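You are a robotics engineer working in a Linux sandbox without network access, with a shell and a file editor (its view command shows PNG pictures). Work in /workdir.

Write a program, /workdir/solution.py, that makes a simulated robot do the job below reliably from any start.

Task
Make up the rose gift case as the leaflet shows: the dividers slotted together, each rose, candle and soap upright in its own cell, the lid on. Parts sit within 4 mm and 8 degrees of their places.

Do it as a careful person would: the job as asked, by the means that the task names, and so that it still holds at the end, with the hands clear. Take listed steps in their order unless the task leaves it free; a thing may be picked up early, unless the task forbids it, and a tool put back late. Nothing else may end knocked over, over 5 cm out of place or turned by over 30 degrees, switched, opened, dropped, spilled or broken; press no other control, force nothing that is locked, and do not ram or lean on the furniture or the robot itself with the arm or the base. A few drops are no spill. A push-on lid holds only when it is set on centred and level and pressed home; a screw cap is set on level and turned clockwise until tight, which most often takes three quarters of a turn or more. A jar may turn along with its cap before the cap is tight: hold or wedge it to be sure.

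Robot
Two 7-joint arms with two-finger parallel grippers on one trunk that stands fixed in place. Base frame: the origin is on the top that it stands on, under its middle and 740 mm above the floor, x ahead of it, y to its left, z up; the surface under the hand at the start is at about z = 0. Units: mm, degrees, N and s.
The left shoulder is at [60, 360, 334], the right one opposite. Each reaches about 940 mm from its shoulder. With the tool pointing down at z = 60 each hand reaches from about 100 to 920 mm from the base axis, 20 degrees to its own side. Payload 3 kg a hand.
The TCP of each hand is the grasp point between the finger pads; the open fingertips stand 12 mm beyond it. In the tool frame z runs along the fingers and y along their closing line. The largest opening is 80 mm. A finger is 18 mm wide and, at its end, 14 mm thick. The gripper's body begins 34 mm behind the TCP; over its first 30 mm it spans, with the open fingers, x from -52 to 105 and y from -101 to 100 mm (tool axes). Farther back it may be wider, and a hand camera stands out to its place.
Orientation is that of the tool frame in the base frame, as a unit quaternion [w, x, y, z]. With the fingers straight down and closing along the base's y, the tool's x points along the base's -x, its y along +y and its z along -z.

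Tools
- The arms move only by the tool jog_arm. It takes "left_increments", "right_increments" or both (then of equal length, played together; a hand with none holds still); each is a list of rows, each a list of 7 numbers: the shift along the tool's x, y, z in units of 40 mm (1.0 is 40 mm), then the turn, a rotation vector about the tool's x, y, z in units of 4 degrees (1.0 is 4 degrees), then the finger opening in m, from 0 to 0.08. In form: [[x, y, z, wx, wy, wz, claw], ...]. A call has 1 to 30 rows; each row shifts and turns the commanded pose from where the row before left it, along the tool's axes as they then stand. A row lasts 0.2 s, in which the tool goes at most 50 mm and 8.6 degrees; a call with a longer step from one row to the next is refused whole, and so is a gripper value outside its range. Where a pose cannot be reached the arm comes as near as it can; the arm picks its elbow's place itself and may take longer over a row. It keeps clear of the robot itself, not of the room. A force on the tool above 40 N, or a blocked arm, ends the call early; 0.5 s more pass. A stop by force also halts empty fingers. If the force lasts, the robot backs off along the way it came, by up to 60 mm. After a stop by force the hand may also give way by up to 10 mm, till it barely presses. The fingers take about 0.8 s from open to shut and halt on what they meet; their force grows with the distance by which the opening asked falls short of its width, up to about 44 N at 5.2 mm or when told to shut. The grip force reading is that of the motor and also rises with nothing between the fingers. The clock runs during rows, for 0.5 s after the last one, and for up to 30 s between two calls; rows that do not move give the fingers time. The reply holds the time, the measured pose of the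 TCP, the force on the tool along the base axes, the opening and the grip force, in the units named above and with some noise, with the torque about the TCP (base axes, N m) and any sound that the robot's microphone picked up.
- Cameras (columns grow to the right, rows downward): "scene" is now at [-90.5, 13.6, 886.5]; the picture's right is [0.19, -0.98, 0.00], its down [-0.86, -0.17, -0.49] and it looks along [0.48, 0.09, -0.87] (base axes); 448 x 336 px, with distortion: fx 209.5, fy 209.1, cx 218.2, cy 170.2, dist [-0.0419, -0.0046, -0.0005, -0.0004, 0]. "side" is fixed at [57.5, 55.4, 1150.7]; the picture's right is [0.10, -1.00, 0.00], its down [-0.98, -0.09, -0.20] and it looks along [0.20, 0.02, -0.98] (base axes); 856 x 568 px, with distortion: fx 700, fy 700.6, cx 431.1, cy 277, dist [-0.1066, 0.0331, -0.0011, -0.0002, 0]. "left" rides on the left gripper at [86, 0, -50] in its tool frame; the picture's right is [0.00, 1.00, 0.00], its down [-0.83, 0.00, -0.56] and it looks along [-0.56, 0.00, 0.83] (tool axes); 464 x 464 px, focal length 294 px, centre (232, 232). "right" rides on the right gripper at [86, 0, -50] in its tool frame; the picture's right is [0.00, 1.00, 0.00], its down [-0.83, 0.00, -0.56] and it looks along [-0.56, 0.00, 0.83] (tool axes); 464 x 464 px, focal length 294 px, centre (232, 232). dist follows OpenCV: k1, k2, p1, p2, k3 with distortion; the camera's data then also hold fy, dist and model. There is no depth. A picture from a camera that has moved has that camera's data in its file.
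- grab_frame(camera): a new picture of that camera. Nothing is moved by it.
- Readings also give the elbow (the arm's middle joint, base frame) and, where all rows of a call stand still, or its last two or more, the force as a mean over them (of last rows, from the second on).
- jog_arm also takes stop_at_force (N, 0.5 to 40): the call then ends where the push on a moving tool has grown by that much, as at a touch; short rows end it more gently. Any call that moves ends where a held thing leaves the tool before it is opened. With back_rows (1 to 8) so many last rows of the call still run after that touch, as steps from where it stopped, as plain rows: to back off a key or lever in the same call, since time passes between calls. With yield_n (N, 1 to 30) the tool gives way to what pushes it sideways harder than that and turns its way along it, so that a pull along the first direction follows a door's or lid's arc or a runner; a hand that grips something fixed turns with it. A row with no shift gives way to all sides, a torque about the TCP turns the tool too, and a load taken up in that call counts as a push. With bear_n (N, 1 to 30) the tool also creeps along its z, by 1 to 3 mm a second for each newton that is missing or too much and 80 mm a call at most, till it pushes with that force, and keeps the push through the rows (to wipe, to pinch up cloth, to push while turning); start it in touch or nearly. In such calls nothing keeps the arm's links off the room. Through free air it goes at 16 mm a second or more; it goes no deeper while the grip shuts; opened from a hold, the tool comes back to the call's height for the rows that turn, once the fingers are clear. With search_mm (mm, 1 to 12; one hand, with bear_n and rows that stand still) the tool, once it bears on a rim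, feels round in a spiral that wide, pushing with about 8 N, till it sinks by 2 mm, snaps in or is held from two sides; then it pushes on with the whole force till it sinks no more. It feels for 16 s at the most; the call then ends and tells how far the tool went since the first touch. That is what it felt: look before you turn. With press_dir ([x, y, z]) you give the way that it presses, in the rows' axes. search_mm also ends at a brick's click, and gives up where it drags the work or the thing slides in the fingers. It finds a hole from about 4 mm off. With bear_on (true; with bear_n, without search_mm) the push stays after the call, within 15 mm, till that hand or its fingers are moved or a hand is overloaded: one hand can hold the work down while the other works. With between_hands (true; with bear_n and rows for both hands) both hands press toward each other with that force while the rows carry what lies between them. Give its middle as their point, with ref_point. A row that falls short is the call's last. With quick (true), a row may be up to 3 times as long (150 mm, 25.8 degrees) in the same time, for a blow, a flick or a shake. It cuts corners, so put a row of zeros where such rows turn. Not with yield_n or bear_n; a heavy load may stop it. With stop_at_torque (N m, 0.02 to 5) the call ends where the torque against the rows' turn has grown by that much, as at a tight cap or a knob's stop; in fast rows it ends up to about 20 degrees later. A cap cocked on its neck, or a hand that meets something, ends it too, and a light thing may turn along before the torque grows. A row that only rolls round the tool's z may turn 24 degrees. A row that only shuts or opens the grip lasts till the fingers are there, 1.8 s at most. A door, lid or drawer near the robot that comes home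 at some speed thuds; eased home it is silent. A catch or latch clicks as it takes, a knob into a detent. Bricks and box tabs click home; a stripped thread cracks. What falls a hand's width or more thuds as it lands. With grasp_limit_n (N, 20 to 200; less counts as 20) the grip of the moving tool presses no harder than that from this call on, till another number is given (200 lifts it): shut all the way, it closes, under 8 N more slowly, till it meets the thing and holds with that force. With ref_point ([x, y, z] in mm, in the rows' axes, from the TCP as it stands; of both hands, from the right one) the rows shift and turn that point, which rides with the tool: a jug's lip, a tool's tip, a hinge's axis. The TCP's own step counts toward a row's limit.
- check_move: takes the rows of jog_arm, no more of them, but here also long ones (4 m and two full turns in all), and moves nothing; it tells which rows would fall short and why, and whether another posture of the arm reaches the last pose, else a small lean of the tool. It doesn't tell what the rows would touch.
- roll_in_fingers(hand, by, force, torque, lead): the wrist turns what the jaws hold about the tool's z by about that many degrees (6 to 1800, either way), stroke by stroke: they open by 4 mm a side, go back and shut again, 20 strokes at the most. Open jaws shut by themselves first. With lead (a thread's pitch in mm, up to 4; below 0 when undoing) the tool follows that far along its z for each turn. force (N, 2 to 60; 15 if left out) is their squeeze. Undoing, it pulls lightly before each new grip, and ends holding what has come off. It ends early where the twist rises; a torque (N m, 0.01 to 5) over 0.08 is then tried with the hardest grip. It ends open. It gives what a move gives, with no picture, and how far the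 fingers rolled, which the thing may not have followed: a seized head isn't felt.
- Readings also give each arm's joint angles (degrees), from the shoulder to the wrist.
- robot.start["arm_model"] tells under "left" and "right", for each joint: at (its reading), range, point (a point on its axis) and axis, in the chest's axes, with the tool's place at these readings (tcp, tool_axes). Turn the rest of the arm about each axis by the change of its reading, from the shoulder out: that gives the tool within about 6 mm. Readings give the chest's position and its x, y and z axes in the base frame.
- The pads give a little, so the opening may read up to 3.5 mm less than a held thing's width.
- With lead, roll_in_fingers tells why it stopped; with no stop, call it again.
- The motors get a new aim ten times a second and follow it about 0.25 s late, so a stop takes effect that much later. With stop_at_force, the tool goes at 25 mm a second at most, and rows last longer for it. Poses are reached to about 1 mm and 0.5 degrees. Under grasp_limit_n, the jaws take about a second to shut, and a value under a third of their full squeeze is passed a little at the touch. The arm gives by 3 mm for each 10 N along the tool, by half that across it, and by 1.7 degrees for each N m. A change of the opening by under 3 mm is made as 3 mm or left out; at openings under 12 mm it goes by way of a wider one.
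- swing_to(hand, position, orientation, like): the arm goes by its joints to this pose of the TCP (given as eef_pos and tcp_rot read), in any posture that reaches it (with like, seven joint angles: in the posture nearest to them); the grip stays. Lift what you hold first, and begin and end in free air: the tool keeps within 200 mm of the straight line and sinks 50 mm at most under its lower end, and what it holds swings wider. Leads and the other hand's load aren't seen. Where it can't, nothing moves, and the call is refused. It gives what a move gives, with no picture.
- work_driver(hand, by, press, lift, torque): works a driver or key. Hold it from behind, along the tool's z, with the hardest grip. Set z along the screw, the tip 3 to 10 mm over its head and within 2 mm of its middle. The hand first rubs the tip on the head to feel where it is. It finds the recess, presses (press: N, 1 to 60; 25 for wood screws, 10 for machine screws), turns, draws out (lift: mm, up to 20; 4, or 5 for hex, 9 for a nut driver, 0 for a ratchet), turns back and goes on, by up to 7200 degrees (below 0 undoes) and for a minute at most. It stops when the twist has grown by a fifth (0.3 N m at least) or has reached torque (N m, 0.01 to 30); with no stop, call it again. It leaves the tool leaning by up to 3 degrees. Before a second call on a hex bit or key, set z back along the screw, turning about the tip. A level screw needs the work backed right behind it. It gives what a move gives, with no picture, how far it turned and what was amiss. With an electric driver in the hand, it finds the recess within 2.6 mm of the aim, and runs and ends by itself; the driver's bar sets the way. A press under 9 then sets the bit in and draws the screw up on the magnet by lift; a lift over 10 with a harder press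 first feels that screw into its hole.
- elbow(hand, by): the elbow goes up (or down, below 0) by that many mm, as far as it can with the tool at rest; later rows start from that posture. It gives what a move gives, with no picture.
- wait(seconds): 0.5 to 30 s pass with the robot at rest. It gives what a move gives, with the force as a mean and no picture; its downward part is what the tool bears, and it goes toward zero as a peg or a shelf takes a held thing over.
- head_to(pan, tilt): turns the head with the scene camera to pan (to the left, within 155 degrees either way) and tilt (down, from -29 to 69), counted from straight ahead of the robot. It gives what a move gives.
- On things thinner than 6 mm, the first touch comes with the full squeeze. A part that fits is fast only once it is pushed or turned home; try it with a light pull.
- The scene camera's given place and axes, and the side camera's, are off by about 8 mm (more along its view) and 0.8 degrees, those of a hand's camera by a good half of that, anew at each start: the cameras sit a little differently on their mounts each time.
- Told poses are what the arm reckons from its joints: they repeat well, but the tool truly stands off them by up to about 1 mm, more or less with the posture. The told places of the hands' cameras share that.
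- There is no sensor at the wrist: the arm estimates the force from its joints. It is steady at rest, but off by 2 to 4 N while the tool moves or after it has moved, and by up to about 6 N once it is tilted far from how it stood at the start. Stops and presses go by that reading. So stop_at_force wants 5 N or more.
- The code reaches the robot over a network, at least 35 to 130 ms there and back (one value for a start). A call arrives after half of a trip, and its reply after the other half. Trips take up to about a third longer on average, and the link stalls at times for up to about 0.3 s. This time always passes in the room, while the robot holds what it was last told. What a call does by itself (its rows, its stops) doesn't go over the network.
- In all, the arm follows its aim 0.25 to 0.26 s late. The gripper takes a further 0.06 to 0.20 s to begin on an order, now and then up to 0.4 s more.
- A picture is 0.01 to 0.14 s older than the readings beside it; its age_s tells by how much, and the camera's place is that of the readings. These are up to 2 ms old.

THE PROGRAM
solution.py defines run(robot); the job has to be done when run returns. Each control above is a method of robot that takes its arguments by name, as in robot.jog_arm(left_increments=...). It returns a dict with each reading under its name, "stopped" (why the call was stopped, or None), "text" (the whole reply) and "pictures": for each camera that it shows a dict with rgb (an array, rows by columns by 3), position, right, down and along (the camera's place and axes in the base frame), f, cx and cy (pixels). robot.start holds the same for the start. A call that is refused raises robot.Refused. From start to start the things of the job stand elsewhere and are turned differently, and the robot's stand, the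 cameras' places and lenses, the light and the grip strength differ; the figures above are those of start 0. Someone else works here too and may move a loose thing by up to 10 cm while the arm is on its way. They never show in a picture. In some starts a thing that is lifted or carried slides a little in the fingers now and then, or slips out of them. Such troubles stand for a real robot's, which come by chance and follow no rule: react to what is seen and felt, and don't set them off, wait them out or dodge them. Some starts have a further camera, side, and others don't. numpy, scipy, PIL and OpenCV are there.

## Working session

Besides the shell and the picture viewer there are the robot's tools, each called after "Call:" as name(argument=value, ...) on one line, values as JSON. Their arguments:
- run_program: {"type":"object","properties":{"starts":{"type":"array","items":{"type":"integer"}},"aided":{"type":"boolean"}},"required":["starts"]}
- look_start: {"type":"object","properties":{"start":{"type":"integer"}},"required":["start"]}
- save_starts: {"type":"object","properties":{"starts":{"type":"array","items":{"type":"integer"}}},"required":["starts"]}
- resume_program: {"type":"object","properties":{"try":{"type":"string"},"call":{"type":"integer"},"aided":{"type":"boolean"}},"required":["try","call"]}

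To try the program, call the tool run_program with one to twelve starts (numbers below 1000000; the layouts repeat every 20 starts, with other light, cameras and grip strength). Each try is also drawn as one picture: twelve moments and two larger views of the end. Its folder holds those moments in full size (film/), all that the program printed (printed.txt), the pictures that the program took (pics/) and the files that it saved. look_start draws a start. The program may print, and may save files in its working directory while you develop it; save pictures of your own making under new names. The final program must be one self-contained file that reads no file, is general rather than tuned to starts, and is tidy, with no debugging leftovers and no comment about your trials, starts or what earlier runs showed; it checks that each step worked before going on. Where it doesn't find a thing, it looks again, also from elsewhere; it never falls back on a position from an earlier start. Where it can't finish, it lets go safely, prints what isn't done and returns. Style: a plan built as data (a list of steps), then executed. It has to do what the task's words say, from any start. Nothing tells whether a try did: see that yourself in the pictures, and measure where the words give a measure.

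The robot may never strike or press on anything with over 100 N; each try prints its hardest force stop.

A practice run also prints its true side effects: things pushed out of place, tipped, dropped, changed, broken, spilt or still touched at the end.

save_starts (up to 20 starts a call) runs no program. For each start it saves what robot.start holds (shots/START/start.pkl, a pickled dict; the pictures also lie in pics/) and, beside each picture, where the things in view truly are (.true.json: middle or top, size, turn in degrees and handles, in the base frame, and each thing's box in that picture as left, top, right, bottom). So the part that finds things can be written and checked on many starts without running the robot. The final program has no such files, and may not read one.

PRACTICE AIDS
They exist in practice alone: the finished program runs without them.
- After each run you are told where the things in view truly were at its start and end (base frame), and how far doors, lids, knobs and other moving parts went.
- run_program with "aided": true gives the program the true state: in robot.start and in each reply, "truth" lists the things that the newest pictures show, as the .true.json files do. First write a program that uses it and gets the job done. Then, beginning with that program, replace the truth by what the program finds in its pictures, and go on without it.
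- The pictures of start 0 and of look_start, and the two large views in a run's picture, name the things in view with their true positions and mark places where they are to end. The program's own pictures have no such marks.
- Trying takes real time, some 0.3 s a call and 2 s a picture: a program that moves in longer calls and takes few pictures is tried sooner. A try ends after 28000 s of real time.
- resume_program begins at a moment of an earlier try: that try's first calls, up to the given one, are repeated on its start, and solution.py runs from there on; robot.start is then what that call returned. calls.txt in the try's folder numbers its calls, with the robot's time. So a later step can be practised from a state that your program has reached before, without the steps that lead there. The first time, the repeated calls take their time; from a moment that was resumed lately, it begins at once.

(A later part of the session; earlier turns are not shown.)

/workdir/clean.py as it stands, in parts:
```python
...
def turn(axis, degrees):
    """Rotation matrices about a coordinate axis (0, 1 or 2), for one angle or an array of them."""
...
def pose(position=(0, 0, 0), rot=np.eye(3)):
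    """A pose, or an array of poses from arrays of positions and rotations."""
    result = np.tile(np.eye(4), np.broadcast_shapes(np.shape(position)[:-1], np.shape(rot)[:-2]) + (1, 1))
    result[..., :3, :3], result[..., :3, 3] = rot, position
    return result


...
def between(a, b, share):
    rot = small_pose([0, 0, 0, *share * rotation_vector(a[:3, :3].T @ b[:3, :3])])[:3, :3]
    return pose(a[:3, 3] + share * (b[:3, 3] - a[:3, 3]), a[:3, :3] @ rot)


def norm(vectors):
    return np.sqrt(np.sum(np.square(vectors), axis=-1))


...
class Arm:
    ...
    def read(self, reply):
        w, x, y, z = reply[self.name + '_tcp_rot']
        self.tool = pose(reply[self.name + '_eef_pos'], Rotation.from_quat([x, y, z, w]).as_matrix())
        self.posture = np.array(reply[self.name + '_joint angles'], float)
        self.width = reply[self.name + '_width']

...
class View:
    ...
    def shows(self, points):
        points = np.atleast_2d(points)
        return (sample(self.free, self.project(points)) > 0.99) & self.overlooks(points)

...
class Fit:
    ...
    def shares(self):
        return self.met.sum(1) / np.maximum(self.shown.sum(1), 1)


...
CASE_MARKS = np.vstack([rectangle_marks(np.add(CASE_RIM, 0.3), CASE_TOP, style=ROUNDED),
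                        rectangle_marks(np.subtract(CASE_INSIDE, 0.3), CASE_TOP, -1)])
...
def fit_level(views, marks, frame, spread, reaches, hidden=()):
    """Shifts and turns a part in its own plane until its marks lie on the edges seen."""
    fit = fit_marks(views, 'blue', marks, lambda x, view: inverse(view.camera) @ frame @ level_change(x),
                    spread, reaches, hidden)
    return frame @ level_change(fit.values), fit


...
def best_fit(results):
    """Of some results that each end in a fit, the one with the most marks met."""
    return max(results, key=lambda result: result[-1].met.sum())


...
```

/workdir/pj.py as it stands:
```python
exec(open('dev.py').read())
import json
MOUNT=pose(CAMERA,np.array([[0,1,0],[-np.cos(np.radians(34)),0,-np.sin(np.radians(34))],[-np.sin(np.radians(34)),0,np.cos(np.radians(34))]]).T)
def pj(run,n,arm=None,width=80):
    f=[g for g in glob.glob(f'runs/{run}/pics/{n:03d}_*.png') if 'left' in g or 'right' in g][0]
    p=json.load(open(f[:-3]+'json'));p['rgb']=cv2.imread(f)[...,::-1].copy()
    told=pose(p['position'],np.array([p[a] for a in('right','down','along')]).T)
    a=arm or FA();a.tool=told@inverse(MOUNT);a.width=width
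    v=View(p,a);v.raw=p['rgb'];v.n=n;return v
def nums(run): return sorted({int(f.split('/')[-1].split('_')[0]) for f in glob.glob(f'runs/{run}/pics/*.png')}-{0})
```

View /workdir/v/b.png

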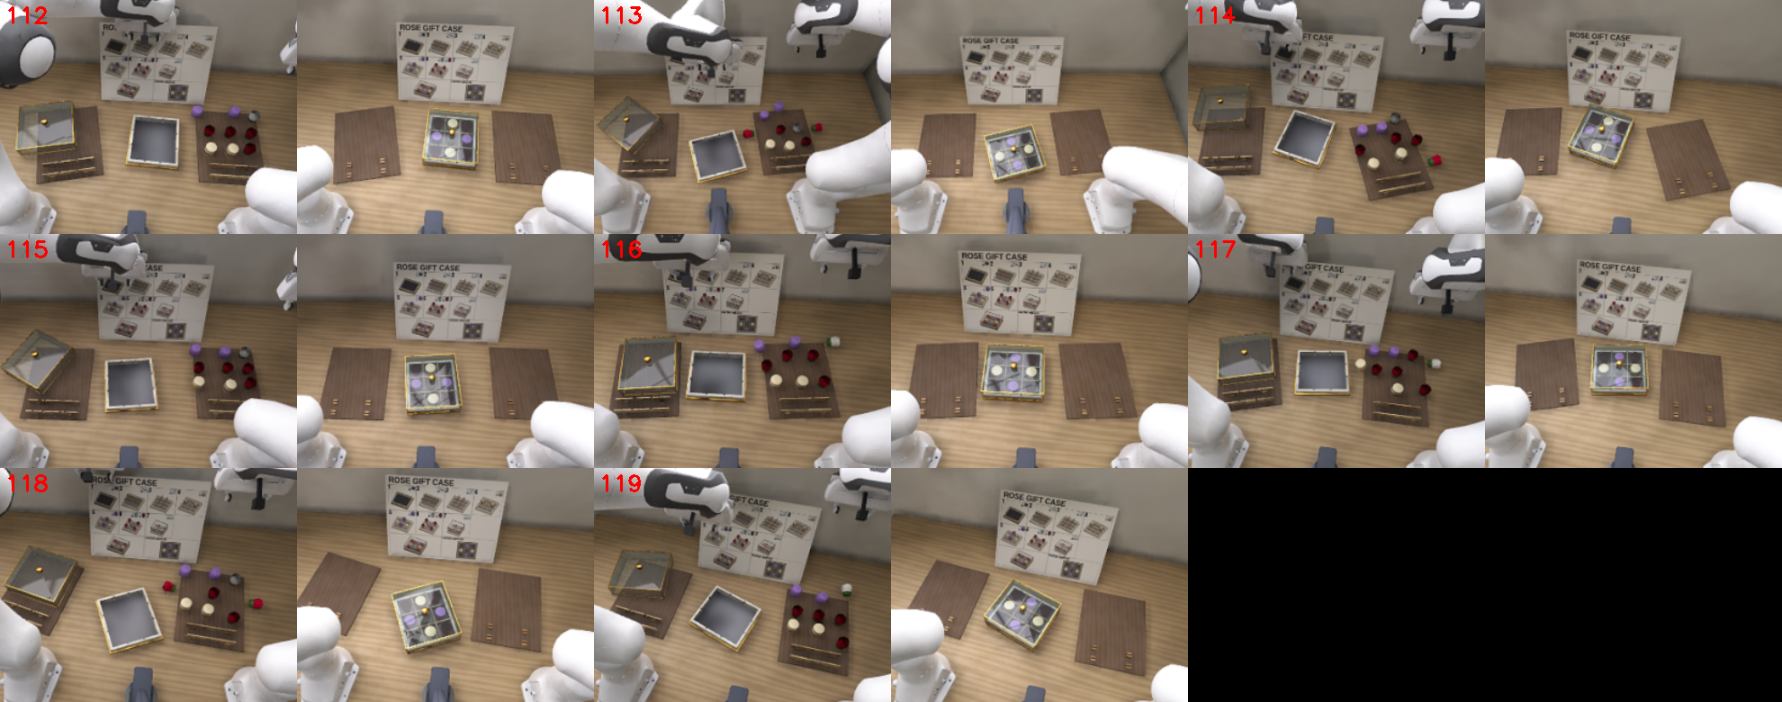

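View /workdir/runs/040_start115/film.png

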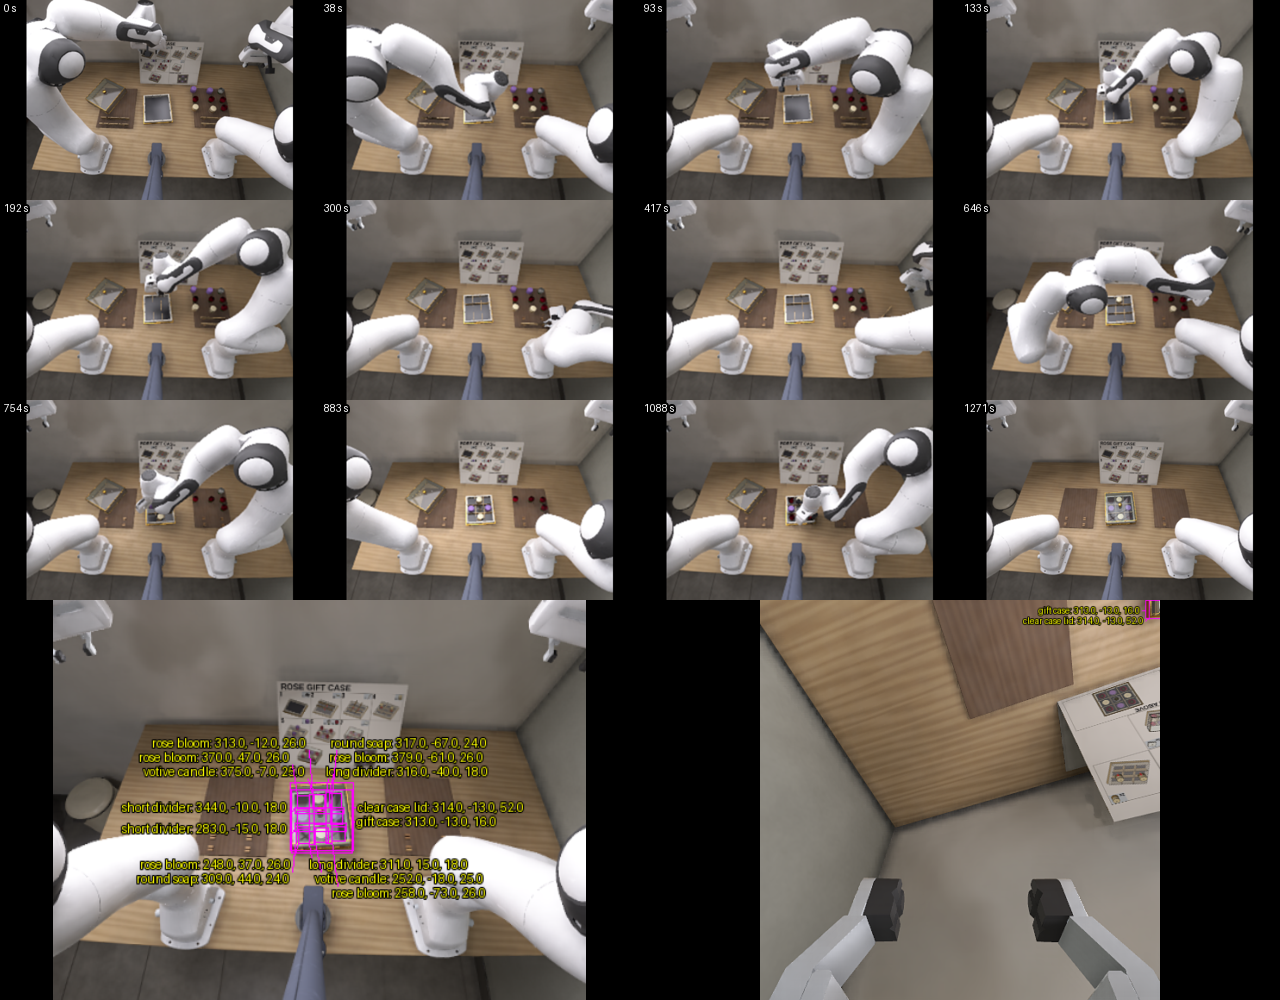

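```bash
cd /workdir && cat > t100.py <<'E'
exec(open('pj.py').read())
run='040_start115';calls={int(l.split()[0]):l.split()[1] for l in open(f'runs/{run}/calls.txt') if l[0].isdigit()}
A=pose((321,4,0),turn(2,5));B=pose((313,-13,0),turn(2,5));last=None
for n in nums(run):
    try: v=pj(run,n)
    except IndexError: continue
    if not v.shows(A[:3,3])[0] or norm(v.eye-A[:3,3])>420: continue
    f,fit=best_fit([fit_level([v],CASE_MARKS,F,[8,8,3],(10,6,3,2)) for F in (A,B,between(A,B,.5))])
    if fit.met.sum()>120 and fit.shares()[0]>.6: print(n,f[:2,3].round(),end=' | ')
E
python3 t100.py; echo; ls runs/040_start115/pics | head -5; cat runs/040_start115/printed.txt
echo; for p in "left the tool" "slipped" "off its place" "not go in" "not where it was" "fell short" "blocked" "sit well" "stay in sight"; do echo "$p: $(cat runs/039_*/printed.txt runs/040_*/printed.txt | grep -c "$p") in $(grep -l "$p" runs/039_*/printed.txt runs/040_*/printed.txt | wc -l) tries; earlier 24 tries: $(cat runs/034_*/printed.txt runs/035_*/printed.txt | grep -c "$p")"; done; cmp solution.py clean.py && python3 -m py_compile solution.py && grep -n -i -E "start [0-9]|trial|debug|open\(" solution.py
```

```text
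24 [323.   5.] | 35 [318.   3.] | 39 [319.   7.] | 45 [324.   5.] | 68 [322.   7.] | 77 [321.   4.] | 83 [318.   6.] | 87 [321.  10.] | 133 [322.   7.] | 137 [318.  11.] | 182 [323.   6.] | 233 [320.   6.] | 368 [318.   3.] | 372 [323.  -0.] | 427 [313.  -4.] | 431 [316.  -6.] | 455 [308.  -6.] | 678 [310. -12.] | 997 [316. -10.] | 1009 [316. -15.] | 1013 [312. -11.] | 
000_left.json
000_left.png
000_right.json
000_right.png
000_scene.json
short divider at (-0.5, 0): the short divider does not go in
short divider at (-0.5, 0): the right arm fell short by 7 mm and 1 degrees
short divider at (-0.5, 0): the right arm fell short by 6 mm and 0 degrees
red rose at (-1, -1): the red rose is off its place
The gift case is made up.

left the tool: 5 in 4 tries; earlier 24 tries: 15
slipped: 0 in 0 tries; earlier 24 tries: 0
off its place: 5 in 5 tries; earlier 24 tries: 11
not go in: 3 in 2 tries; earlier 24 tries: 0
not where it was: 10 in 4 tries; earlier 24 tries: 8
fell short: 3 in 2 tries; earlier 24 tries: 1
blocked: 0 in 0 tries; earlier 24 tries: 0
sit well: 1 in 1 tries; earlier 24 tries: 0
stay in sight: 1 in 1 tries; earlier 24 tries: 0
```

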